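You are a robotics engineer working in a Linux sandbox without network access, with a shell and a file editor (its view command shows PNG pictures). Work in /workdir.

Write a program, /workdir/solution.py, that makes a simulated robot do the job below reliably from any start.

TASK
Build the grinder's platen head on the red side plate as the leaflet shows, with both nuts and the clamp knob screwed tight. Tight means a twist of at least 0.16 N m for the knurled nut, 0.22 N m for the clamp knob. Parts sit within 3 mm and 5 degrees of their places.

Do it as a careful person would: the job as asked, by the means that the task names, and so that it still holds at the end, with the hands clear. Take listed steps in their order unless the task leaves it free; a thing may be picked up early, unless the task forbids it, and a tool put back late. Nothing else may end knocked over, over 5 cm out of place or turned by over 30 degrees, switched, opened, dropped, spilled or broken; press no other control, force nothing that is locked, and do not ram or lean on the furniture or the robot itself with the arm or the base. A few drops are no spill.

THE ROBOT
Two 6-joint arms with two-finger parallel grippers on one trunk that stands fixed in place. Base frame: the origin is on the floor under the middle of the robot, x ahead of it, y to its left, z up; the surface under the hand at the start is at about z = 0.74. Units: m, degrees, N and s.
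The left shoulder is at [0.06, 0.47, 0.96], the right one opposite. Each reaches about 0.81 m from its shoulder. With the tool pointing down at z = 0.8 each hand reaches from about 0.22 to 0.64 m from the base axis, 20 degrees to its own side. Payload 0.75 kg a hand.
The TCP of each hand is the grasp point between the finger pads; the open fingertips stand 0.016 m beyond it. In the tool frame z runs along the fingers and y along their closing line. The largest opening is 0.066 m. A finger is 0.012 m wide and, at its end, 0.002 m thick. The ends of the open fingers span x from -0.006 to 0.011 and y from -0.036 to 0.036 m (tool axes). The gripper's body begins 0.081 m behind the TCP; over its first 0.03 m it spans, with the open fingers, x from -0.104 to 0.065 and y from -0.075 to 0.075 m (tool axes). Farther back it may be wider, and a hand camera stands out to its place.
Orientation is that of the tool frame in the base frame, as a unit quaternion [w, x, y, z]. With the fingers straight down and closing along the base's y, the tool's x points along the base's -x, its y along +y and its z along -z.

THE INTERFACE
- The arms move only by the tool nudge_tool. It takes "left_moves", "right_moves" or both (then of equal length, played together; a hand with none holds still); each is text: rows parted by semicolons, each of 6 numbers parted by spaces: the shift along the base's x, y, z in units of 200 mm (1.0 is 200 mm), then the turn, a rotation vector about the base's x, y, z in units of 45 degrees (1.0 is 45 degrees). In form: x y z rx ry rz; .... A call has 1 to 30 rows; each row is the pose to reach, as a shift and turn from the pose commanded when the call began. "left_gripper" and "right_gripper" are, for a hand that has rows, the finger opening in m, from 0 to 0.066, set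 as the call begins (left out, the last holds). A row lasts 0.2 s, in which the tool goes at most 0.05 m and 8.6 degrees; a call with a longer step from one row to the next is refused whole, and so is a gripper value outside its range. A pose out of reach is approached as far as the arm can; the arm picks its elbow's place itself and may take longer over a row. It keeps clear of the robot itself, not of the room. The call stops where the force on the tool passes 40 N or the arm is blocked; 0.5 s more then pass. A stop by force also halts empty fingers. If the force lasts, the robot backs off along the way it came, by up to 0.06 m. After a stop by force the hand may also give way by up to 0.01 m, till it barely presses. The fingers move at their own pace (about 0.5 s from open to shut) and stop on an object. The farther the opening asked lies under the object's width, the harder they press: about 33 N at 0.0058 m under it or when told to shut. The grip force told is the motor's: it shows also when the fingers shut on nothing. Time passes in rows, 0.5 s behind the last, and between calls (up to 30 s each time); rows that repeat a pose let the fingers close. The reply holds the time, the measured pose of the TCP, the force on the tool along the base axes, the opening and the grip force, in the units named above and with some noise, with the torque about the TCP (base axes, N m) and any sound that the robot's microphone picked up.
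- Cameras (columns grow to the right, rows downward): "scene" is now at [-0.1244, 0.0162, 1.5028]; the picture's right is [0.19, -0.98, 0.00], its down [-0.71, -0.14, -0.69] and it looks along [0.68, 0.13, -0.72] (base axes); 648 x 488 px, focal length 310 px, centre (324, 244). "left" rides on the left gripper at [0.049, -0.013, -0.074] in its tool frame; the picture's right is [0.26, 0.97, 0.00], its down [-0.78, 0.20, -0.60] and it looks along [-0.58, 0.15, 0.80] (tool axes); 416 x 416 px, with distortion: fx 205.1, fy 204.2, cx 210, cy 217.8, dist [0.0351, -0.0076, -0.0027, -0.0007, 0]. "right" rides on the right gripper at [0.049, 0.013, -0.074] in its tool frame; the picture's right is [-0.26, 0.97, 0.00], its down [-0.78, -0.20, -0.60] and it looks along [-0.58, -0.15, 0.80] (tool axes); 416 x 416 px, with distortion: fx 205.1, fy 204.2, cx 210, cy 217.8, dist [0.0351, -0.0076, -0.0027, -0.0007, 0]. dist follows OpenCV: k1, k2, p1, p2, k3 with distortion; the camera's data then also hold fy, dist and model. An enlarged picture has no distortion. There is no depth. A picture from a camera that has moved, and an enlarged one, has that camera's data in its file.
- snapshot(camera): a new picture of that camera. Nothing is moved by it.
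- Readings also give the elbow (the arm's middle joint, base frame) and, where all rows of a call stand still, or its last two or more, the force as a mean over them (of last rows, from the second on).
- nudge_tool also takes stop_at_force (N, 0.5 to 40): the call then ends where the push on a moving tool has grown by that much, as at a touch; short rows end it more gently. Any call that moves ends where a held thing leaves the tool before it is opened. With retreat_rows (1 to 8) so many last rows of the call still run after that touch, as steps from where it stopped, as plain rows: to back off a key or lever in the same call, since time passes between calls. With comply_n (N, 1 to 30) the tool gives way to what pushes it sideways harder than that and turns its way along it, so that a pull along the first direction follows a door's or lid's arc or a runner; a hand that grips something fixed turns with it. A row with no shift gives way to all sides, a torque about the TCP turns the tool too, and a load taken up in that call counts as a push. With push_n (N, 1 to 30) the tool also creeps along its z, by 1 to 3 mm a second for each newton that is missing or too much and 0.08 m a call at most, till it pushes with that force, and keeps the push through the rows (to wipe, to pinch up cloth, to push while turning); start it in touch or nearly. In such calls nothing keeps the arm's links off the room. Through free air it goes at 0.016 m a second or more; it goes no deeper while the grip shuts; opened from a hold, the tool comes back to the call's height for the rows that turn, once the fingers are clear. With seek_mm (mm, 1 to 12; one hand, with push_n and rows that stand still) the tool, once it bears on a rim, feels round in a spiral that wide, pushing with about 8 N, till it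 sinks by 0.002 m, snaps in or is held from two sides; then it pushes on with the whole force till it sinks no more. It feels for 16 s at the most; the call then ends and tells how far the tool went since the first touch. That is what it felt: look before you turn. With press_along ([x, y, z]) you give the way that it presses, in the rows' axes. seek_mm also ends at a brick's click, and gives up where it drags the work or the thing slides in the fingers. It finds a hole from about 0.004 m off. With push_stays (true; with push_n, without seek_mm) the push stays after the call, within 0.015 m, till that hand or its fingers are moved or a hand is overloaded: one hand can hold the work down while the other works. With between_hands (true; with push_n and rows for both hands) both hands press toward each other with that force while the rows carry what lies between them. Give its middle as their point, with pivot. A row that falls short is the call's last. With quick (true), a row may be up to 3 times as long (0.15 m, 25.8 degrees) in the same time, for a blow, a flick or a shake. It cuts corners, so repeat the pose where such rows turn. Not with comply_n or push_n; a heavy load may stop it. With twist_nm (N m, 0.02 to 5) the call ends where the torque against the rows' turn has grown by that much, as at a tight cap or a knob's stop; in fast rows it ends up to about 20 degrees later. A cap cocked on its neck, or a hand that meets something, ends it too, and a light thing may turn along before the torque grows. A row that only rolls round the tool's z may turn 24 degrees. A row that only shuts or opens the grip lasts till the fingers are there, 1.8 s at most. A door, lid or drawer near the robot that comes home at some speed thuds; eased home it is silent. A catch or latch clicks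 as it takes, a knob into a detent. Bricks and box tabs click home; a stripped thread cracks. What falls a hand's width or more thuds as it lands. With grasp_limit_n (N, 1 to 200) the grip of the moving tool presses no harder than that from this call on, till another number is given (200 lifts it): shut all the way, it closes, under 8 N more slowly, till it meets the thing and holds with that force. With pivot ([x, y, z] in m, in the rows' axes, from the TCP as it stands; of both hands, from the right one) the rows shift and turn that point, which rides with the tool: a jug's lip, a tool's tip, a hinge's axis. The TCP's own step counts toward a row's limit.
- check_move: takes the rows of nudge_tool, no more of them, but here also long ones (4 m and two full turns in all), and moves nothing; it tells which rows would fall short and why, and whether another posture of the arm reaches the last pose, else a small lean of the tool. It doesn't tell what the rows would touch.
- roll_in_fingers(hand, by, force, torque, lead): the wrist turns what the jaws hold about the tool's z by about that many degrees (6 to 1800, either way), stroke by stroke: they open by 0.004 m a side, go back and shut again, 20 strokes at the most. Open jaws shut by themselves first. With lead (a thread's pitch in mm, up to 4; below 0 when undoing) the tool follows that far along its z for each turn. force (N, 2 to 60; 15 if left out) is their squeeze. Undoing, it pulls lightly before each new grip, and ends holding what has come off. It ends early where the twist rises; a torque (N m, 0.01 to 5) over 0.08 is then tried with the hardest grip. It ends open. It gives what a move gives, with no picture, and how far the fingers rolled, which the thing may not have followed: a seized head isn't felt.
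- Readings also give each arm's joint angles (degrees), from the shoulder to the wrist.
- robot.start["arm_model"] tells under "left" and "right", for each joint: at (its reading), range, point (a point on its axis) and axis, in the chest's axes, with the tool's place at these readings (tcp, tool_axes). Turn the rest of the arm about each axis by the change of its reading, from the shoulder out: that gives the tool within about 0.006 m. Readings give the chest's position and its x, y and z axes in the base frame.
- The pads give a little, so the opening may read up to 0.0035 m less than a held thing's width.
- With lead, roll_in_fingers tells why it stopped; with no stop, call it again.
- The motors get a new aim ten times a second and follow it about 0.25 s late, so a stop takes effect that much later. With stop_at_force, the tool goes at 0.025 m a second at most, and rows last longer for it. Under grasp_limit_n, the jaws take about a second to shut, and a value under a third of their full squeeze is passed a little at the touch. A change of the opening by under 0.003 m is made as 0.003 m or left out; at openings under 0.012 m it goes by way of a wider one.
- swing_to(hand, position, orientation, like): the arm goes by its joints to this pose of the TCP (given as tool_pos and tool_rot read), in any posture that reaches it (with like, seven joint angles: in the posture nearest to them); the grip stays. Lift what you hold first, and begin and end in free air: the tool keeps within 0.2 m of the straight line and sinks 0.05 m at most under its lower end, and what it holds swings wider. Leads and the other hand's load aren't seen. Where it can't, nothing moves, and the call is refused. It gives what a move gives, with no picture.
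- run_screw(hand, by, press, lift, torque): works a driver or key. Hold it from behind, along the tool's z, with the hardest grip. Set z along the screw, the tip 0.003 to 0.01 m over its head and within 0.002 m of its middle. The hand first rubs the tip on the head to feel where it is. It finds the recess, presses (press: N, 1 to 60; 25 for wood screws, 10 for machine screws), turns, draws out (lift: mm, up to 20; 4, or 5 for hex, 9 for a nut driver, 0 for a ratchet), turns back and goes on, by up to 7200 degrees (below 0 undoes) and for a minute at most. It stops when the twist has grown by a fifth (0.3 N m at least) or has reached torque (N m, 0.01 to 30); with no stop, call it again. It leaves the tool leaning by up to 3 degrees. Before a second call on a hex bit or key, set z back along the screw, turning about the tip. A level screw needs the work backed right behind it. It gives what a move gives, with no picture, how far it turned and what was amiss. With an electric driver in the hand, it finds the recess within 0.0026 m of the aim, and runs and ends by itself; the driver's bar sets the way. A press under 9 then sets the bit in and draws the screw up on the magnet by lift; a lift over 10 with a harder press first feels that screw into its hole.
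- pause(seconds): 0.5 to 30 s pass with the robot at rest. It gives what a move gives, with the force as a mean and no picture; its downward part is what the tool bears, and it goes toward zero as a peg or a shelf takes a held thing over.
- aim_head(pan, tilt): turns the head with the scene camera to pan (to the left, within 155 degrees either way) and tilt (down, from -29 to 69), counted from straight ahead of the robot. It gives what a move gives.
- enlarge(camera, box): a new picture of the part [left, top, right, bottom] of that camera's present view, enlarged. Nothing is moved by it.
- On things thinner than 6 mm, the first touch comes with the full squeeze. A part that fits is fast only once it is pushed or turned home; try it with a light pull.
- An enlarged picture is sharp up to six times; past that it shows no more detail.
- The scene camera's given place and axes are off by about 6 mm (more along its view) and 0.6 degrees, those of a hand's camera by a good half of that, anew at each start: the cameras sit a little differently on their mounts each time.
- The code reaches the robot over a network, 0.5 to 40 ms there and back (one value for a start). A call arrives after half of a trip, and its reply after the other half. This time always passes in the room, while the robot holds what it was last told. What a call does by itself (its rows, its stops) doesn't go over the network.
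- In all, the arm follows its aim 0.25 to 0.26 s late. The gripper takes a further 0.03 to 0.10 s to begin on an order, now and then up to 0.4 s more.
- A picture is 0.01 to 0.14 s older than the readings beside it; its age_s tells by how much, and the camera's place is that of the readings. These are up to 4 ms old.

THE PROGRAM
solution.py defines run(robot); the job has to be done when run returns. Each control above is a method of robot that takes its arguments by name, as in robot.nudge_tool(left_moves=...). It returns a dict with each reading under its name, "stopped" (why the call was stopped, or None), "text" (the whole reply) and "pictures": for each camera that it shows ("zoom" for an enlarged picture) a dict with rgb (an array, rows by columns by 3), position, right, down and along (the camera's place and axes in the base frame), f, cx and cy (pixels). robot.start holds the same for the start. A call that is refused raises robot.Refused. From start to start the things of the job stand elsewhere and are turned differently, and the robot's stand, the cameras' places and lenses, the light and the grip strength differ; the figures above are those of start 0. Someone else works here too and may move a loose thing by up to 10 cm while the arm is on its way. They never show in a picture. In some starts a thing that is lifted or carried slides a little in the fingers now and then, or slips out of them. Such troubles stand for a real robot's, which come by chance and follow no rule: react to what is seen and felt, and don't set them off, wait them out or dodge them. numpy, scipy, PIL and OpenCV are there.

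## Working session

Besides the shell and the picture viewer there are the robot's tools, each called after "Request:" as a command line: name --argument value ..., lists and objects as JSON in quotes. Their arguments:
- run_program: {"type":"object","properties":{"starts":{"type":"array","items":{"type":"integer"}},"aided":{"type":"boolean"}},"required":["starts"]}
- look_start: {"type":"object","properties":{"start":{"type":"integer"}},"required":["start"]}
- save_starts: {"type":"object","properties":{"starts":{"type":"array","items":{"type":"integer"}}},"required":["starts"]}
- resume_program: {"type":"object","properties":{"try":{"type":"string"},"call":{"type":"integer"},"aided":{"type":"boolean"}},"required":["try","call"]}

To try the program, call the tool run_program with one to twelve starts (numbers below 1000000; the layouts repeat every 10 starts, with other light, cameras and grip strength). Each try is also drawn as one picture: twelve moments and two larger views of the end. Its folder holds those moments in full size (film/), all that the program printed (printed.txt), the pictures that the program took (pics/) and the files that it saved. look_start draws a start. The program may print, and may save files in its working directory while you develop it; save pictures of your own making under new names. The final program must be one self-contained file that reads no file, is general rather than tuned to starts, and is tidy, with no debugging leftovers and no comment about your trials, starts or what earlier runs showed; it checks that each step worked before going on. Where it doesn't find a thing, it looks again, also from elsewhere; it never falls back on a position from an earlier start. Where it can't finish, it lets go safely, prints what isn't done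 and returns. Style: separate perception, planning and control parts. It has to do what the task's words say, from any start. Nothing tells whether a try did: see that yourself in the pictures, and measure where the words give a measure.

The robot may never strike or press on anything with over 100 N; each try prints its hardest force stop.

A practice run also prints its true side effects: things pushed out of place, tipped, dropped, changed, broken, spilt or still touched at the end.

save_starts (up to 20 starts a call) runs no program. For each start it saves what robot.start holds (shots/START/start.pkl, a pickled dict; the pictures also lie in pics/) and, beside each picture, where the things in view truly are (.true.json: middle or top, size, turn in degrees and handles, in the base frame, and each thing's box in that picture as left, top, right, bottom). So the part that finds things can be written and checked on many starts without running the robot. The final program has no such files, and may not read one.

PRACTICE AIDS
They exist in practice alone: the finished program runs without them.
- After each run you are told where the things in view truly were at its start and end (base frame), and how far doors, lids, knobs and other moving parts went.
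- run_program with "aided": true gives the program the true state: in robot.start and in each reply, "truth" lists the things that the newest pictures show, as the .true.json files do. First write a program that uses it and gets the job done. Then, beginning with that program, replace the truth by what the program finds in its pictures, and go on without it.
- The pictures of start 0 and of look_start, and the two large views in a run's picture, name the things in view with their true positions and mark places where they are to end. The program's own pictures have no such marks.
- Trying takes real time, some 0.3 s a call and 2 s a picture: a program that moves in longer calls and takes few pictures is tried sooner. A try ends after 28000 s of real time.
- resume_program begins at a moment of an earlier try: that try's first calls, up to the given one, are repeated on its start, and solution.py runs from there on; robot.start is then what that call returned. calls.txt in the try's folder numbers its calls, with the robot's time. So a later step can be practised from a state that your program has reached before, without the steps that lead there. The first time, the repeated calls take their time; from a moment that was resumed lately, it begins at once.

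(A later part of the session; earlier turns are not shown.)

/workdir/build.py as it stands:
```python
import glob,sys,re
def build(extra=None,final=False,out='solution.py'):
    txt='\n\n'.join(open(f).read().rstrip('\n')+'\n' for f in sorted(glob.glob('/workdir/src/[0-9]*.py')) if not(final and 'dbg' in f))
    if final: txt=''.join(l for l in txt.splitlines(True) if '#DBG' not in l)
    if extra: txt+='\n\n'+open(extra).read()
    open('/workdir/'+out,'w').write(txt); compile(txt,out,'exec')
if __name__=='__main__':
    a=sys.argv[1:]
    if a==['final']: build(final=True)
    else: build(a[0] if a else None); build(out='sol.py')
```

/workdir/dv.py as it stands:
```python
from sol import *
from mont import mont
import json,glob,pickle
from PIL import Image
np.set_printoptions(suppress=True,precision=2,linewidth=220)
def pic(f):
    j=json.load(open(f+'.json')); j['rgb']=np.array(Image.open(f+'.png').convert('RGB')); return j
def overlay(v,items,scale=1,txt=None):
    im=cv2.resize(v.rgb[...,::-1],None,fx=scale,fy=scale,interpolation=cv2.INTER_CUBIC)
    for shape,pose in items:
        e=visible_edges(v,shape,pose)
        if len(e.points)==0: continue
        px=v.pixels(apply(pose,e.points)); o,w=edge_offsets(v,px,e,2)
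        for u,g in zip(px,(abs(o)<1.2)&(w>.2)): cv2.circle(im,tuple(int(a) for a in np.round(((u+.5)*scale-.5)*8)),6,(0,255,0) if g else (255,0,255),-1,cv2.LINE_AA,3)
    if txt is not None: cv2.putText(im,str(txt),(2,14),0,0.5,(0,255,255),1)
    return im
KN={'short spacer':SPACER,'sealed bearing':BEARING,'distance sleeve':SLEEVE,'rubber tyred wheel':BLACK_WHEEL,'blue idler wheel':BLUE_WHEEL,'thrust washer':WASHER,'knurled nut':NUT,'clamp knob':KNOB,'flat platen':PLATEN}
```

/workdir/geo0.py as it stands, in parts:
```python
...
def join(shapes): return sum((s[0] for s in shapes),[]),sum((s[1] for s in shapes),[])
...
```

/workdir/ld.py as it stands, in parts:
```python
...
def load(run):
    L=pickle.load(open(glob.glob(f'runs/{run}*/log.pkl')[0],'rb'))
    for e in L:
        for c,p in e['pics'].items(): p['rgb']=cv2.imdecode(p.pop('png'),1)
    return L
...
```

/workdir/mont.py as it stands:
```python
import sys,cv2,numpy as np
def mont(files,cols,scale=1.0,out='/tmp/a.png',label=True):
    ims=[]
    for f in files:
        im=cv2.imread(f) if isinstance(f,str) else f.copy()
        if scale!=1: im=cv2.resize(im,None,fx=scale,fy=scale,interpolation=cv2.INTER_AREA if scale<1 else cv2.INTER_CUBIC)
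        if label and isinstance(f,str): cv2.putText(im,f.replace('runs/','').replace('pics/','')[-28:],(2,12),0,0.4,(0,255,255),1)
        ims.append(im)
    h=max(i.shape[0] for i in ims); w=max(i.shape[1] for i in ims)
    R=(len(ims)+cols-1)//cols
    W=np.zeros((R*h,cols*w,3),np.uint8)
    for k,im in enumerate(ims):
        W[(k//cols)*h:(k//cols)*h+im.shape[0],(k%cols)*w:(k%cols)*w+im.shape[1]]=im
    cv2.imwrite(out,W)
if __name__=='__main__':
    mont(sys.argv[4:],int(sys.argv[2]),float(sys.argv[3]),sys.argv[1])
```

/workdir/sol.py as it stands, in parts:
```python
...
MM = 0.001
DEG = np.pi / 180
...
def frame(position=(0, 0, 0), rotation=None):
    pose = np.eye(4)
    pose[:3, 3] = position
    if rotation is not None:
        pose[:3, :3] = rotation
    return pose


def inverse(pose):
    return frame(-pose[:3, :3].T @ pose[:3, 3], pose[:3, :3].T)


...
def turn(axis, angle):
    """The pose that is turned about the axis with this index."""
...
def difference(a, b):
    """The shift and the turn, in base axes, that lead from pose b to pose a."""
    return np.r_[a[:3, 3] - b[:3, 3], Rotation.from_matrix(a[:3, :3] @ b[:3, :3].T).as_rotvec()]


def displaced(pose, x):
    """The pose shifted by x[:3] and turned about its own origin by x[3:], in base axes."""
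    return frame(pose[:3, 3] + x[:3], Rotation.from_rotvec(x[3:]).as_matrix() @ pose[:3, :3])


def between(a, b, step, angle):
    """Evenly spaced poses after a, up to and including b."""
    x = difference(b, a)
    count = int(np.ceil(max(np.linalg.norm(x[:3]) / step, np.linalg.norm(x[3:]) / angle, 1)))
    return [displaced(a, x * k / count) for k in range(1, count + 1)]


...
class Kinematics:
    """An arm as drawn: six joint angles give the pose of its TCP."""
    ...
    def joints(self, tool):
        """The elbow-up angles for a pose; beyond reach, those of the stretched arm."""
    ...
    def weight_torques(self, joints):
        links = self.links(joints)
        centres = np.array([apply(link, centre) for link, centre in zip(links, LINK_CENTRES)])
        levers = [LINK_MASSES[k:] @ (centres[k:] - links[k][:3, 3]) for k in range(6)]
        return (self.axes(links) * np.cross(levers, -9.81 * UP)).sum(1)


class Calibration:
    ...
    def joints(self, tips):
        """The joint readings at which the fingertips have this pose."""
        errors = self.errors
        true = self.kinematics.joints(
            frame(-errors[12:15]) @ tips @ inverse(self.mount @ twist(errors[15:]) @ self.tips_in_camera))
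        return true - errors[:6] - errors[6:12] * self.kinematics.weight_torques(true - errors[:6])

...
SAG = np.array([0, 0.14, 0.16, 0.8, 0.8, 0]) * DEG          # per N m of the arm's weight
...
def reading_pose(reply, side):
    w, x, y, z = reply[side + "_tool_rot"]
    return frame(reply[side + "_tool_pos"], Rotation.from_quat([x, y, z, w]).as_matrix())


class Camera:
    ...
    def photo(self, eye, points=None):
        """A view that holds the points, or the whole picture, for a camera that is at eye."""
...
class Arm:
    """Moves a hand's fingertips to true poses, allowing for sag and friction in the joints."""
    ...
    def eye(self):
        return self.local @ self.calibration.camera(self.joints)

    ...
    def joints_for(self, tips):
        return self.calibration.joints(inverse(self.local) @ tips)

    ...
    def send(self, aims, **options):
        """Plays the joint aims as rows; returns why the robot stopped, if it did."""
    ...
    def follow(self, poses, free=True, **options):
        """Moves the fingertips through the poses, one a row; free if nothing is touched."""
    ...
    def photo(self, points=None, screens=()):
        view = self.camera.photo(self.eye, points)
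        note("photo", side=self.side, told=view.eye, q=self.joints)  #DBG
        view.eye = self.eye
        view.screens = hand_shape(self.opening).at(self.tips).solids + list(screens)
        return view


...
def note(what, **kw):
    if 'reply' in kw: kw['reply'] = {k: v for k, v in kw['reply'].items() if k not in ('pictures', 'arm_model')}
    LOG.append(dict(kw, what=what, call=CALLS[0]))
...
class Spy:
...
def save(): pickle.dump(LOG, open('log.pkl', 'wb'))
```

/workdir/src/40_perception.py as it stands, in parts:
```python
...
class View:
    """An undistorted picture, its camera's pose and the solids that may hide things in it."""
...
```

```bash
cd /workdir; cat > an1.py <<'E'
from dv import *
import sys
L=pickle.load(open(glob.glob(f'runs/{sys.argv[1]}/log.pkl')[0],'rb'))
a,b=int(sys.argv[2]),int(sys.argv[3])
for e in L:
    if e['what']=='follow' and a<=e['call']<b:
        ix=[0,1,2,4]
        print(e['call'],e['n'],'want',((e['target']-e['start'])/DEG)[ix],'got',((e['q']-e['start'])/DEG)[ix],'lag',(e['lag']/DEG)[ix],'err',(e['err'][:3]*1000).round(1))
    if e['what']=='photo' and a<=e['call']<b:
        k=Kinematics(e['side']); r=pickle.load(open('shots/0/start.pkl','rb')); m=inverse(reading_pose(r,e['side']))@View(r['pictures'][e['side']]).eye
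        print('   photo drift',((k.joints(e['told']@inverse(m))-e['q'])/DEG))
E
python3 an1.py 010_start0 28 59;  python3 an1.py 010_start0 74 86; python3 -c "
import pickle
L=pickle.load(open('runs/010_start13/log.pkl','rb'))
print([e['reply']['text'] for e in L if e['what']=='follow' and e['call']==75][0][:1500])"
```

```text
   photo drift [-0.01  0.22 -0.33  0.13  0.17 -0.04]
29 6 want [  0.02   4.99 -10.89  38.97] got [  0.07   4.9  -10.3   38.52] lag [ 0.12  0.89 -1.13  0.52] err [-0.9  1.1 -2.2]
30 1 want [-0.04  0.09 -0.59  0.45] got [-0.15  0.42 -1.08  1.01] lag [-0.34  0.56 -0.64 -0.05] err [0.5 0.1 0.2]
31 1 want [ 0.11 -0.33  0.49 -0.56] got [-0.01 -0.62  0.76 -0.65] lag [ 0.29 -0.68  0.21  0.01] err [0.  1.3 0.8]
32 1 want [ 0.12  0.29 -0.26  0.09] got [ 0.    0.22 -0.1  -0.12] lag [ 0.29  0.76 -0.93  0.2 ] err [ 0.6  0.7 -0.4]
33 1 want [ 0.11  0.06 -0.16  0.2 ] got [ 0.03  0.17 -0.32 -0.  ] lag [ 0.26  0.65 -0.77  0.2 ] err [ 1.5 -0.6 -0.2]
   photo drift [ 0.02  0.21 -0.28  0.06  0.12  0.14]
35 14 want [  3.79  24.63 -41.88   9.51] got [  3.46  24.22 -41.52   9.28] lag [ 0.5   1.05 -1.13  0.23] err [1.4 1.7 2. ]
36 1 want [ 0.33  0.41 -0.36  0.23] got [ 0.43  0.32 -0.13 -0.13] lag [ 0.4   1.14 -1.35  0.59] err [-1.  -1.7 -0.3]
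37 1 want [-0.1   0.09 -0.22  0.36] got [-0.05  0.27 -0.53  0.28] lag [-0.28  0.97 -1.04  0.31] err [-0.1 -1.9 -0.1]
38 1 want [-0.05 -0.18  0.31  0.08] got [-0.05 -0.06  0.6  -0.  ] lag [-0.28 -0.67 -0.21  0.38] err [-1.2  0.  -2.7]
39 1 want [ 0.   -0.12 -0.29  0.08] got [-0.03 -0.13 -0.55  0.15] lag [-0.24 -0.66 -0.93  0.24] err [ 0.  -0.9  1.4]
   photo drift [ 0.01 -0.25  0.47 -0.11 -0.3   0.07]
41 26 want [-5.96  0.75 -1.16  0.59] got [-5.75  0.51 -0.61 -0.02] lag [-0.49 -0.42 -0.64  0.75] err [-0.4 -1.1 -0.6]
42 1 want [-0.21  0.24 -0.56  0.61] got [-0.26  0.03 -0.09 -0.1 ] lag [-0.45  1.12 -1.39  0.97] err [ 1.  -0.6 -0.4]
43 1 want [ 0.04  0.22 -0.46  0.72] got [ 0.    0.21 -0.73 -0.08] lag [ 0.33  0.92 -1.12  1.05] err [ 3.1 -2.5  1.5]
44 1 want [0.04 0.   0.27 0.8 ] got [ 0.08 -0.01  0.32  0.47] lag [ 0.26  0.93 -0.22  0.57] err [ 0.5 -1.  -0.1]
45 1 want [-0.04  0.   -0.04  0.33] got [-0.04  0.08  0.08  0.09] lag [-0.46  0.83 -1.27  0.81] err [ 0.1 -0.5 -1.3]
   photo drift [ 0.2   0.47 -0.78 -0.    0.51  0.29]
47 12 want [  2.54  -9.53  21.39 -23.83] got [  2.55  -9.11  20.43 -23.22] lag [ 0.24 -1.06  0.74 -0.19] err [ 0.8 -1.9  1.2]
48 1 want [ 0.   -0.41  0.96 -0.61] got [ 0.05 -0.59  1.45 -1.01] lag [ 0.19 -0.89  0.25  0.21] err [-0.9  0.  -0.9]
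49 1 want [-0.07  0.17 -0.49  0.4 ] got [-0.19  0.03 -0.24  0.58] lag [-0.34  0.94 -1.15  0.53] err [-0.4  2.  -0.2]
50 1 want [ 0.13  0.14 -0.24 -0.18] got [ 0.09  0.48 -0.85 -0.06] lag [ 0.34  0.61 -0.54  0.01] err [ 1.7 -1.2  0.2]
51 1 want [ 0.03 -0.33  0.6  -0.11] got [ 0.14 -0.39  0.75 -0.08] lag [ 0.23 -0.93  0.29 -0.03] err [-1.3 -0.3 -0.3]
   photo drift [ 0.01  0.26 -0.43  0.06  0.21  0.04]
53 4 want [  0.94   5.94 -11.35  17.3 ] got [  0.82   5.81 -11.14  17.34] lag [ 0.34  0.76 -0.82  0.41] err [0.4 1.8 0.1]
54 1 want [ 0.11  0.13 -0.2  -0.04] got [ 0.05  0.16 -0.26 -0.43] lag [ 0.4   0.73 -0.76  0.34] err [ 1.7 -0.6 -0. ]
55 1 want [ 0.06 -0.03  0.06  0.38] got [ 0.14 -0.02  0.05  0.85] lag [ 0.33 -0.9   0.22  0.13] err [-1.6  0.9 -0.1]
56 1 want [-0.08  0.    0.   -0.46] got [-0.01 -0.01  0.03 -0.47] lag [-0.4  -0.87  0.19  0.11] err [-0.6 -0.4 -0.2]
57 1 want [-0.06  0.   -0.03  0.  ] got [-0.01 -0.01 -0.3   0.22] lag [-0.38 -0.86 -0.49 -0.12] err [-0.9 -1.4  1.4]
   photo drift [ 0.02  0.24 -0.38  0.01  0.11  0.08]
74 8 want [ -1.51  11.22 -12.25  -0.14] got [ -1.36  10.82 -11.81  -0.34] lag [-0.49  0.94 -1.13  0.37] err [-1.7  0.5  1.3]
75 1 want [-0.15  0.4  -0.44  0.2 ] got [-0.15  0.51 -0.71 -0.05] lag [-0.5   0.83 -0.86  0.42] err [1.4 1.4 0.4]
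76 1 want [ 0.   -0.11  0.27  0.25] got [-0.03 -0.07 -0.    0.1 ] lag [-0.47 -0.82  0.17  0.31] err [1.4 0.9 1. ]
77 1 want [ 0.02 -0.04  0.27  0.15] got [ 0.  -0.1  0.1 -0. ] lag [ 0.03 -0.76  0.07  0.47] err [1.1 0.7 1.4]
78 1 want [0.   0.06 0.17 0.15] got [-0.03 -0.04  0.91 -0.41] lag [ 0.04  0.93 -0.67  0.87] err [-0.3 -0.8 -2.9]
   photo drift [-0.04 -0.19  0.35 -0.03 -0.29 -0.  ]
80 16 want [ 5.25  0.14 -0.97  0.68] got [ 4.93  0.45 -1.73  1.07] lag [ 0.33  0.53 -0.38 -0.07] err [ 2.7 -0.5  1.2]
81 1 want [ 0.32 -0.3   0.76 -0.38] got [ 0.37 -0.1   0.01 -0.39] lag [ 0.28 -1.12  0.47 -0.15] err [1.3 2.8 2.1]
82 1 want [-0.05 -0.21  0.75  0.  ] got [-0.05 -0.59  0.42 -0.39] lag [-0.36 -0.74  0.05  0.25] err [1.5 2.5 5.2]
83 1 want [0.   0.38 0.34 0.41] got [0.01 0.21 0.11 0.33] lag [-0.37  0.79  0.29  0.02] err [0.4 1.3 2.8]
84 1 want [0.   0.17 0.23 0.07] got [-0.03  0.43  0.28  0.3 ] lag [-0.33  0.54  0.24 -0.21] err [-1.1 -0.5 -2.5]
   photo drift [ 0.   -0.06  0.13  0.02 -0.08  0.04]
clock: 91.3
left_tool_pos: [0.2793, 0.559, 1.0366]
left_tool_rot: [-0.008, -0.02, 1.0, 0.02]
left_ft_force: [-1.9, -0.7, -2.0]
left_ft_torque: [-0.01, 0.01, 0.03]
left_opening: 0.0661
left_gripper_force: 0.0
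left_joint angles: [-20.0, -22.9, 0.0, 117.4, -2.5, 85.8, -17.6]
left_elbow: [0.0019, 0.4489, 1.26]
right_tool_pos: [0.4456, -0.0467, 0.9547]
right_tool_rot: [-0.002, 0.738, -0.674, -0.02]
right_ft_force: [2.3, 2.6, 1.1]
right_ft_torque: [-0.02, 0.0, -0.04]
right_opening: 0.0661
right_gripper_force: 0.1
right_joint angles: [46.9, 56.3, 0.0, 18.6, 2.3, 105.0, -47.8]
right_elbow: [0.253, -0.2639, 1.077]
right joints allow a turn about the tool's z of: [220.0, -120.0]
chest position: [-0.0001, 0.0002, 0.96]
chest axes: [[1.0, 0.0, 0.0], [0.0, 1.0, 0.0], [0.0, 0.0, 1.0]]
head pan, tilt: [-0.1, 46.1]
```

```bash
cd /workdir; cat > x2.py <<'E'
def hand_pose(position, azimuth, tilt):
    return frame(position) @ turn(2, azimuth) @ turn(1, np.pi - tilt)
def run(robot):
    try: main(Spy(robot))
    finally: save()
def main(robot):
    a=Arm(robot,'left'); b=Arm(robot,'right')
    b.follow(between(b.tips,hand_pose((0.28,-0.55,1.02),0,0),.04,7*DEG))
    def rec(tag): note('r',tag=tag,aim=a.aim.copy(),q=a.joints.copy(),reply=a.reply)
    for tag,G in (('far',hand_pose((0.49,0.09,0.915),-40*DEG,5*DEG)),('near',hand_pose((0.36,0.12,0.86),-40*DEG,0))):
        a.follow(between(a.tips,G,.03,6*DEG)); rec(tag+' move')
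        for k in range(5): a.send([a.aim]); rec(tag+' hold')
        v=a.photo(); rec('photo')
        for j,st in ((1,.25),(2,.2),(0,.08),(4,.08)):
            for d in [-1]*10+[1]*12+[-1]*2:
                a.send([a.aim+np.eye(6)[j]*d*st*DEG*(-1 if j==2 else 1)]*2); rec(f'{tag} {j}')
E
python3 build.py x2.py
```

```text
(no output)
```

Request:
run_program --starts '[0]'

```text
start 0: the program ran to its end; ended at 193 s after 207 calls; force stops 0; side effects: none; picture: runs/011_start0/film.png
truly, at the start (base frame, m): short spacer middle [0.409, 0.233, 0.763], turned -96.0 degrees; sealed bearing middle [0.422, 0.357, 0.762], turned -96.0 degrees; distance sleeve middle [0.452, -0.095, 0.775], turned -93.0 degrees; rubber tyred wheel middle [0.382, -0.292, 0.764], turned -77.0 degrees; sealed bearing middle [0.484, 0.35, 0.762], turned -96.0 degrees; thrust washer middle [0.546, 0.344, 0.759], turned -96.0 degrees; short spacer middle [0.471, 0.227, 0.763], turned -96.0 degrees; sealed bearing middle [0.416, 0.295, 0.762], turned -96.0 degrees; distance sleeve middle [0.449, -0.157, 0.775], turned -93.0 degrees; blue idler wheel middle [0.639, -0.301, 0.764], turned -71.0 degrees; sealed bearing middle [0.478, 0.289, 0.762], turned -96.0 degrees; thrust washer middle [0.539, 0.282, 0.759], turned -96.0 degrees; flat platen middle [0.652, -0.174, 0.772], turned -96.0 degrees; knurled nut middle [0.391, -0.092, 0.764], turned -93.0 degrees; knurled nut middle [0.387, -0.154, 0.764], turned -93.0 degrees; clamp knob middle [0.533, 0.221, 0.795], turned -96.0 degrees
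truly, at the end (base frame, m): short spacer middle [0.409, 0.233, 0.763], turned -96.0 degrees; sealed bearing middle [0.422, 0.357, 0.762], turned -96.0 degrees; distance sleeve middle [0.452, -0.095, 0.775], turned -93.0 degrees; rubber tyred wheel middle [0.382, -0.292, 0.764], turned -77.0 degrees; sealed bearing middle [0.484, 0.35, 0.762], turned -96.0 degrees; thrust washer middle [0.546, 0.344, 0.759], turned -96.0 degrees; short spacer middle [0.471, 0.227, 0.763], turned -96.0 degrees; sealed bearing middle [0.416, 0.295, 0.762], turned -96.0 degrees; distance sleeve middle [0.449, -0.157, 0.775], turned -93.0 degrees; blue idler wheel middle [0.639, -0.301, 0.764], turned -71.0 degrees; sealed bearing middle [0.478, 0.289, 0.762], turned -96.0 degrees; thrust washer middle [0.539, 0.282, 0.759], turned -96.0 degrees; flat platen middle [0.652, -0.174, 0.772], turned -96.0 degrees; knurled nut middle [0.391, -0.092, 0.764], turned -93.0 degrees; knurled nut middle [0.387, -0.154, 0.764], turned -93.0 degrees; clamp knob middle [0.533, 0.221, 0.795], turned -96.0 degrees
```

```bash
cd /workdir; python3 - <<'E'
from dv import *
L=[e for e in pickle.load(open(sorted(glob.glob('runs/*/log.pkl'))[-1],'rb')) if e['what']=='r']
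k=Kinematics('left')
for e in L:
    if 'move' in e['tag'] or 'hold' in e['tag']: print(e['tag'],e['reply']['clock'],e['reply']['left_joint angles'],e['reply']['left_tool_pos'],e['reply']['left_tool_rot'],e['q']/DEG)
for t in('far','near'):
  for j in(1,2,0,4):
    E=[e for e in L if e['tag']==f'{t} {j}']
    A=np.array([e['aim'] for e in E])/DEG; Q=np.array([np.delete(e['reply']['left_joint angles'],2) for e in E]); S=np.array([SAG*k.weight_torques(e['q']) for e in E])/DEG
    print(t,j,'lag',' '.join('%.2f'%x for x in (A-Q+S)[:,j])); print('     q  ',' '.join('%.1f'%x for x in Q[:,j]-Q[0,j]),' others',np.ptp(Q,axis=0))
E
```

```text
far move 4.7 [41.7, 45.8, 0.0, 43.8, -0.4, 85.7, 1.9] [0.489, 0.0897, 0.9296] [0.04, 0.339, 0.94, -0.012] [41.69 45.82 43.76 -0.4  85.65  1.95]
far hold 5.4 [41.7, 45.8, 0.0, 43.7, -0.3, 85.7, 1.7] [0.489, 0.0894, 0.9298] [0.04, 0.342, 0.939, -0.013] [41.69 45.84 43.68 -0.31 85.66  1.69]
far hold 6.2 [41.7, 45.8, 0.0, 43.7, -0.3, 85.7, 1.7] [0.4891, 0.0894, 0.9299] [0.041, 0.342, 0.939, -0.013] [41.69 45.83 43.68 -0.32 85.64  1.69]
far hold 6.9 [41.7, 45.8, 0.0, 43.7, -0.3, 85.7, 1.7] [0.4892, 0.0894, 0.9299] [0.041, 0.342, 0.939, -0.013] [41.68 45.83 43.67 -0.33 85.63  1.69]
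far hold 7.6 [41.7, 45.8, 0.0, 43.6, -0.3, 85.7, 1.7] [0.4893, 0.0894, 0.93] [0.041, 0.342, 0.939, -0.013] [41.67 45.86 43.61 -0.33 85.66  1.69]
far hold 8.3 [41.7, 45.9, 0.0, 43.6, -0.3, 85.7, 1.7] [0.4894, 0.0894, 0.93] [0.041, 0.342, 0.939, -0.013] [41.67 45.88 43.57 -0.33 85.67  1.68]
near move 99.5 [49.4, 27.2, 0.0, 87.3, -0.2, 65.4, 9.2] [0.3623, 0.1188, 0.8758] [0.002, 0.344, 0.939, 0.001] [49.37 27.16 87.31 -0.22 65.41  9.21]
near hold 100.3 [49.4, 27.1, 0.0, 87.3, -0.2, 65.4, 9.2] [0.3622, 0.1189, 0.8758] [0.002, 0.344, 0.939, 0.001] [49.37 27.14 87.34 -0.22 65.41  9.21]
near hold 101.0 [49.4, 27.1, 0.0, 87.3, -0.2, 65.4, 9.2] [0.3621, 0.1189, 0.8758] [0.002, 0.344, 0.939, 0.001] [49.37 27.13 87.35 -0.21 65.41  9.21]
near hold 101.7 [49.4, 27.1, 0.0, 87.4, -0.2, 65.4, 9.3] [0.362, 0.119, 0.8759] [0.002, 0.344, 0.939, 0.001] [49.38 27.09 87.4  -0.23 65.39  9.28]
near hold 102.5 [49.4, 27.1, 0.0, 87.4, -0.2, 65.4, 9.3] [0.3619, 0.119, 0.8759] [0.002, 0.344, 0.939, 0.001] [49.39 27.09 87.41 -0.22 65.4   9.28]
near hold 103.2 [49.4, 27.1, 0.0, 87.4, -0.2, 65.4, 9.3] [0.3619, 0.1191, 0.876] [0.002, 0.344, 0.939, 0.001] [49.38 27.07 87.42 -0.23 65.41  9.28]
far 1 lag 0.57 0.32 0.17 -0.18 -0.33 -0.68 -0.73 -0.98 -1.13 -0.59 -0.24 0.01 0.26 0.51 0.76 0.81 1.06 1.01 0.57 0.92 0.57 0.82 0.57 0.32
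     q   0.0 0.0 -0.1 0.0 -0.1 0.0 -0.2 -0.2 -0.3 -1.1 -1.2 -1.2 -1.2 -1.2 -1.2 -1.0 -1.0 -0.7 0.0 -0.1 0.5 0.5 0.5 0.5  others [0.1 1.7 1.1 0.2 1.3 0. ]
far 2 lag -0.52 -0.52 -0.22 -0.02 0.08 -0.02 -0.32 -0.12 0.18 0.28 0.08 -0.12 -0.22 -0.22 -0.32 0.18 -0.02 -0.22 -0.12 -0.31 -0.42 0.08 0.19 -0.21
     q   0.0 0.2 0.1 0.1 0.2 0.5 1.0 1.0 0.9 1.0 1.0 1.0 0.9 0.7 0.6 -0.1 -0.1 -0.1 -0.4 -0.4 -0.5 -1.2 -1.1 -0.5  others [0.  0.3 2.2 0.3 1.1 0.1]
far 0 lag -0.27 -0.35 -0.43 -0.41 -0.39 -0.37 -0.45 -0.53 -0.41 -0.49 -0.41 -0.33 -0.25 -0.17 -0.09 -0.01 0.07 0.15 0.23 0.31 0.39 0.37 0.29 0.21
     q   0.0 0.0 0.0 -0.1 -0.2 -0.3 -0.3 -0.3 -0.5 -0.5 -0.5 -0.5 -0.5 -0.5 -0.5 -0.5 -0.5 -0.5 -0.5 -0.5 -0.5 -0.4 -0.4 -0.4  others [0.5 0.1 0.3 0.1 0.5 0.2]
far 4 lag 0.14 0.06 -0.32 -0.40 -0.48 -0.06 -0.14 -0.22 -0.20 -0.28 -0.20 -0.02 0.06 0.14 0.62 0.70 -0.42 -0.34 0.04 0.12 0.20 0.28 0.20 0.12
     q   0.0 0.0 0.3 0.3 0.3 -0.2 -0.2 -0.2 -0.3 -0.3 -0.3 -0.4 -0.4 -0.4 -0.8 -0.8 0.4 0.4 0.1 0.1 0.1 0.1 0.1 0.1  others [0.2 0.1 0.7 0.1 1.2 0.1]
near 1 lag -0.73 -0.98 -0.93 -0.98 -0.84 -1.09 -0.84 -0.99 -0.74 -1.00 -0.74 -0.49 -0.24 0.01 0.26 0.51 0.66 0.71 0.86 0.51 0.66 0.32 0.07 -0.18
     q   0.0 0.0 -0.3 -0.5 -0.9 -0.9 -1.4 -1.5 -2.0 -2.0 -2.0 -2.0 -2.0 -2.0 -2.0 -2.0 -1.9 -1.7 -1.6 -1.0 -0.9 -0.3 -0.3 -0.3  others [0.1 2.  0.3 0.3 0.8 0.1]
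near 2 lag 0.20 0.30 0.50 0.30 0.40 0.50 0.19 0.19 0.19 0.19 -0.01 -0.21 -0.31 -0.31 -0.51 -0.31 -0.31 -0.41 -0.40 -0.50 -0.40 -0.40 -0.10 0.10
     q   0.0 0.1 0.1 0.5 0.6 0.7 1.2 1.4 1.6 1.8 1.8 1.8 1.7 1.5 1.5 1.1 0.9 0.8 0.6 0.5 0.2 0.0 -0.1 -0.1  others [0.  0.1 1.9 0.1 0.6 0. ]
near 0 lag -0.11 -0.19 -0.27 -0.35 -0.43 -0.51 -0.59 -0.47 -0.55 -0.53 -0.45 -0.37 -0.29 -0.21 -0.13 -0.05 0.03 0.11 0.19 0.27 0.35 0.43 0.25 0.17
     q   0.0 0.0 0.0 0.0 0.0 0.0 0.0 -0.2 -0.2 -0.3 -0.3 -0.3 -0.3 -0.3 -0.3 -0.3 -0.3 -0.3 -0.3 -0.3 -0.3 -0.3 -0.2 -0.2  others [0.3 0.1 0.1 0.2 0.4 0.1]
near 4 lag -0.03 -0.11 -0.19 -0.27 -0.15 -0.12 -0.20 0.02 -0.06 -0.14 -0.06 0.02 0.10 0.18 -0.04 0.04 0.12 0.20 0.28 0.05 0.13 0.21 0.13 0.05
     q   0.0 0.0 0.0 0.0 -0.2 -0.3 -0.3 -0.6 -0.6 -0.6 -0.6 -0.6 -0.6 -0.6 -0.3 -0.3 -0.3 -0.3 -0.3 0.0 0.0 0.0 0.0 0.0  others [0.1 0.1 0.  0.1 0.6 0.1]
```

```bash
cd /workdir; cat > x2.py <<'E'
def hand_pose(position, azimuth, tilt):
    return frame(position) @ turn(2, azimuth) @ turn(1, np.pi - tilt)
def run(robot):
    try: main(Spy(robot))
    finally: save()
def main(robot):
    a=Arm(robot,'left'); b=Arm(robot,'right'); rng=np.random.default_rng(0)
    b.follow(between(b.tips,hand_pose((0.28,-0.55,1.02),0,0),.04,7*DEG))
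    B=np.array([0.3,0.8,0.42,0.05,0.15,0.2])*DEG
    for tag,G in (('far',hand_pose((0.49,0.09,0.915),-40*DEG,5*DEG)),('mid',hand_pose((0.49,0.09,0.915),-40*DEG,18*DEG)),('near',hand_pose((0.36,0.12,0.86),-40*DEG,0))):
        a.follow(between(a.tips,G,.03,6*DEG),free=False)
        for S in ('plain','roll','band','centre','rollbig'):
            for k in range(14):
                T=displaced(G,np.r_[rng.uniform(-2,2,3)*MM,0,0,0]); q=a.joints_for(T); q0=a.joints; d=np.sign(q-q0)*(abs(q-q0)>.02*DEG)
                c=q-SAG*a.kinematics.weight_torques(q); e=c+d*B; r=np.eye(6)[5]*DEG; u=np.eye(6)[1]*DEG*(-d[1] if d[1] else 1)*0.5
                rows={'plain':[e,e,e],'roll':[e+3*r,e-3*r,e+3*r,e,e],'band':[e,e+u,e,e+u,e,e],'centre':[e,e,e,c],'rollbig':[e+7*r,e,e+7*r,e,e]}[S]
                a.send(rows); note('r',tag=tag+' '+S,d=d,eq=a.joints-q,err=difference(a.tips,T))
E
python3 build.py x2.py
```

```text
(no output)
```

Request:
run_program --starts '[0]'

```text
start 0: the program ran to its end; ended at 313 s after 214 calls; force stops 0; side effects: none; picture: runs/012_start0/film.png
truly, at the start (base frame, m): short spacer middle [0.409, 0.233, 0.763], turned -96.0 degrees; sealed bearing middle [0.422, 0.357, 0.762], turned -96.0 degrees; distance sleeve middle [0.452, -0.095, 0.775], turned -93.0 degrees; rubber tyred wheel middle [0.382, -0.292, 0.764], turned -77.0 degrees; sealed bearing middle [0.484, 0.35, 0.762], turned -96.0 degrees; thrust washer middle [0.546, 0.344, 0.759], turned -96.0 degrees; short spacer middle [0.471, 0.227, 0.763], turned -96.0 degrees; sealed bearing middle [0.416, 0.295, 0.762], turned -96.0 degrees; distance sleeve middle [0.449, -0.157, 0.775], turned -93.0 degrees; blue idler wheel middle [0.639, -0.301,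 0.764], turned -71.0 degrees; sealed bearing middle [0.478, 0.289, 0.762], turned -96.0 degrees; thrust washer middle [0.539, 0.282, 0.759], turned -96.0 degrees; flat platen middle [0.652, -0.174, 0.772], turned -96.0 degrees; knurled nut middle [0.391, -0.092, 0.764], turned -93.0 degrees; knurled nut middle [0.387, -0.154, 0.764], turned -93.0 degrees; clamp knob middle [0.533, 0.221, 0.795], turned -96.0 degrees
truly, at the end (base frame, m): short spacer middle [0.409, 0.233, 0.763], turned -96.0 degrees; sealed bearing middle [0.422, 0.357, 0.762], turned -96.0 degrees; distance sleeve middle [0.452, -0.095, 0.775], turned -93.0 degrees; rubber tyred wheel middle [0.382, -0.292, 0.764], turned -77.0 degrees; sealed bearing middle [0.484, 0.35, 0.762], turned -96.0 degrees; thrust washer middle [0.546, 0.344, 0.759], turned -96.0 degrees; short spacer middle [0.471, 0.227, 0.763], turned -96.0 degrees; sealed bearing middle [0.416, 0.295, 0.762], turned -96.0 degrees; distance sleeve middle [0.449, -0.157, 0.775], turned -93.0 degrees; blue idler wheel middle [0.639, -0.301, 0.764], turned -71.0 degrees; sealed bearing middle [0.478, 0.289, 0.762], turned -96.0 degrees; thrust washer middle [0.539, 0.282, 0.759], turned -96.0 degrees; flat platen middle [0.652, -0.174, 0.772], turned -96.0 degrees; knurled nut middle [0.391, -0.092, 0.764], turned -93.0 degrees; knurled nut middle [0.387, -0.154, 0.764], turned -93.0 degrees; clamp knob middle [0.533, 0.221, 0.795], turned -96.0 degrees
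```

```bash
cd /workdir; cat > an2.py <<'E'
from dv import *
L=[e for e in pickle.load(open(sorted(glob.glob('runs/*/log.pkl'))[-1],'rb')) if e['what']=='r']
for t in dict.fromkeys(e['tag'] for e in L):
    E=[e for e in L if e['tag']==t]; Q=np.array([e['eq'] for e in E])/DEG; D=np.array([e['d'] for e in E]); X=np.array([e['err'] for e in E])
    print('%-14s'%t,'mean',Q.mean(0)[[0,1,2,4]],'over',(Q*D).mean(0)[[0,1,2,4]],'sd',Q.std(0)[[0,1,2,4]],'mm mean',X[:,:3].mean(0)*1000,'sd',X[:,:3].std(0)*1000)
E
python3 an2.py
```

```text
far plain      mean [ 0.07 -0.    0.32 -0.17] over [-0.04 -0.05 -0.15 -0.11] sd [0.03 0.21 0.41 0.26] mm mean [-0.53  0.19 -1.7 ] sd [0.55 0.53 0.47]
far roll       mean [ 0.06  0.13  0.03 -0.04] over [-0.04  0.1   0.15  0.13] sd [0.05 0.14 0.28 0.29] mm mean [-0.15 -0.05 -1.52] sd [0.45 0.58 0.47]
far band       mean [ 0.06  0.11  0.06 -0.01] over [-0.03 -0.07  0.23  0.01] sd [0.04 0.12 0.31 0.19] mm mean [-0.33 -0.   -1.35] sd [1.04 1.05 2.35]
far centre     mean [0.09 0.06 0.04 0.09] over [-0.07 -0.12  0.17  0.18] sd [0.05 0.16 0.22 0.24] mm mean [-0.49  0.27 -0.85] sd [0.69 0.61 2.08]
far rollbig    mean [0.09 0.11 0.02 0.04] over [-0.02  0.12  0.25  0.2 ] sd [0.05 0.19 0.37 0.33] mm mean [-0.46 -0.07 -1.25] sd [0.71 0.85 1.83]
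mid plain      mean [ 0.1   0.1  -0.02 -0.14] over [-0.05 -0.05 -0.09  0.01] sd [0.07 0.12 0.29 0.28] mm mean [ 0.19 -0.55 -0.72] sd [0.57 0.69 1.22]
mid roll       mean [ 0.06  0.13 -0.06 -0.06] over [-0.01  0.07  0.17  0.2 ] sd [0.06 0.16 0.22 0.27] mm mean [ 0.32 -0.19 -0.89] sd [0.7  0.39 1.28]
mid band       mean [ 0.08  0.17 -0.05 -0.07] over [-0.02 -0.03  0.06  0.09] sd [0.08 0.11 0.12 0.21] mm mean [ 0.24 -0.31 -1.28] sd [0.57 0.96 1.32]
mid centre     mean [ 0.1   0.1  -0.01 -0.23] over [-0.05 -0.04 -0.03 -0.11] sd [0.06 0.1  0.15 0.16] mm mean [ 0.41 -0.72 -0.72] sd [0.46 0.73 0.84]
mid rollbig    mean [ 0.08  0.13  0.01 -0.1 ] over [-0.03  0.07  0.07  0.14] sd [0.04 0.1  0.11 0.2 ] mm mean [ 0.07 -0.24 -1.23] sd [0.37 0.58 0.86]
near plain     mean [ 0.09  0.1   0.01 -0.01] over [-0.1   0.04 -0.03  0.05] sd [0.1  0.15 0.13 0.13] mm mean [-0.31  0.   -0.88] sd [0.85 0.66 1.16]
near roll      mean [ 0.09  0.1  -0.01 -0.01] over [-0.05  0.13  0.11  0.12] sd [0.05 0.2  0.18 0.17] mm mean [-0.23 -0.13 -0.71] sd [0.62 0.89 1.13]
near band      mean [ 0.05  0.09 -0.05  0.01] over [0.   0.03 0.14 0.16] sd [0.07 0.12 0.15 0.22] mm mean [ 0.12 -0.03 -0.44] sd [0.63 0.76 1.28]
near centre    mean [ 0.08  0.13 -0.01 -0.  ] over [-0.06  0.05 -0.06  0.03] sd [0.09 0.12 0.14 0.18] mm mean [ 0.02  0.23 -0.96] sd [0.72 0.93 0.98]
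near rollbig   mean [ 0.1   0.14 -0.06  0.04] over [-0.02  0.12  0.09  0.1 ] sd [0.04 0.19 0.17 0.19] mm mean [-0.14 -0.09 -0.81] sd [0.58 0.51 1.23]
```

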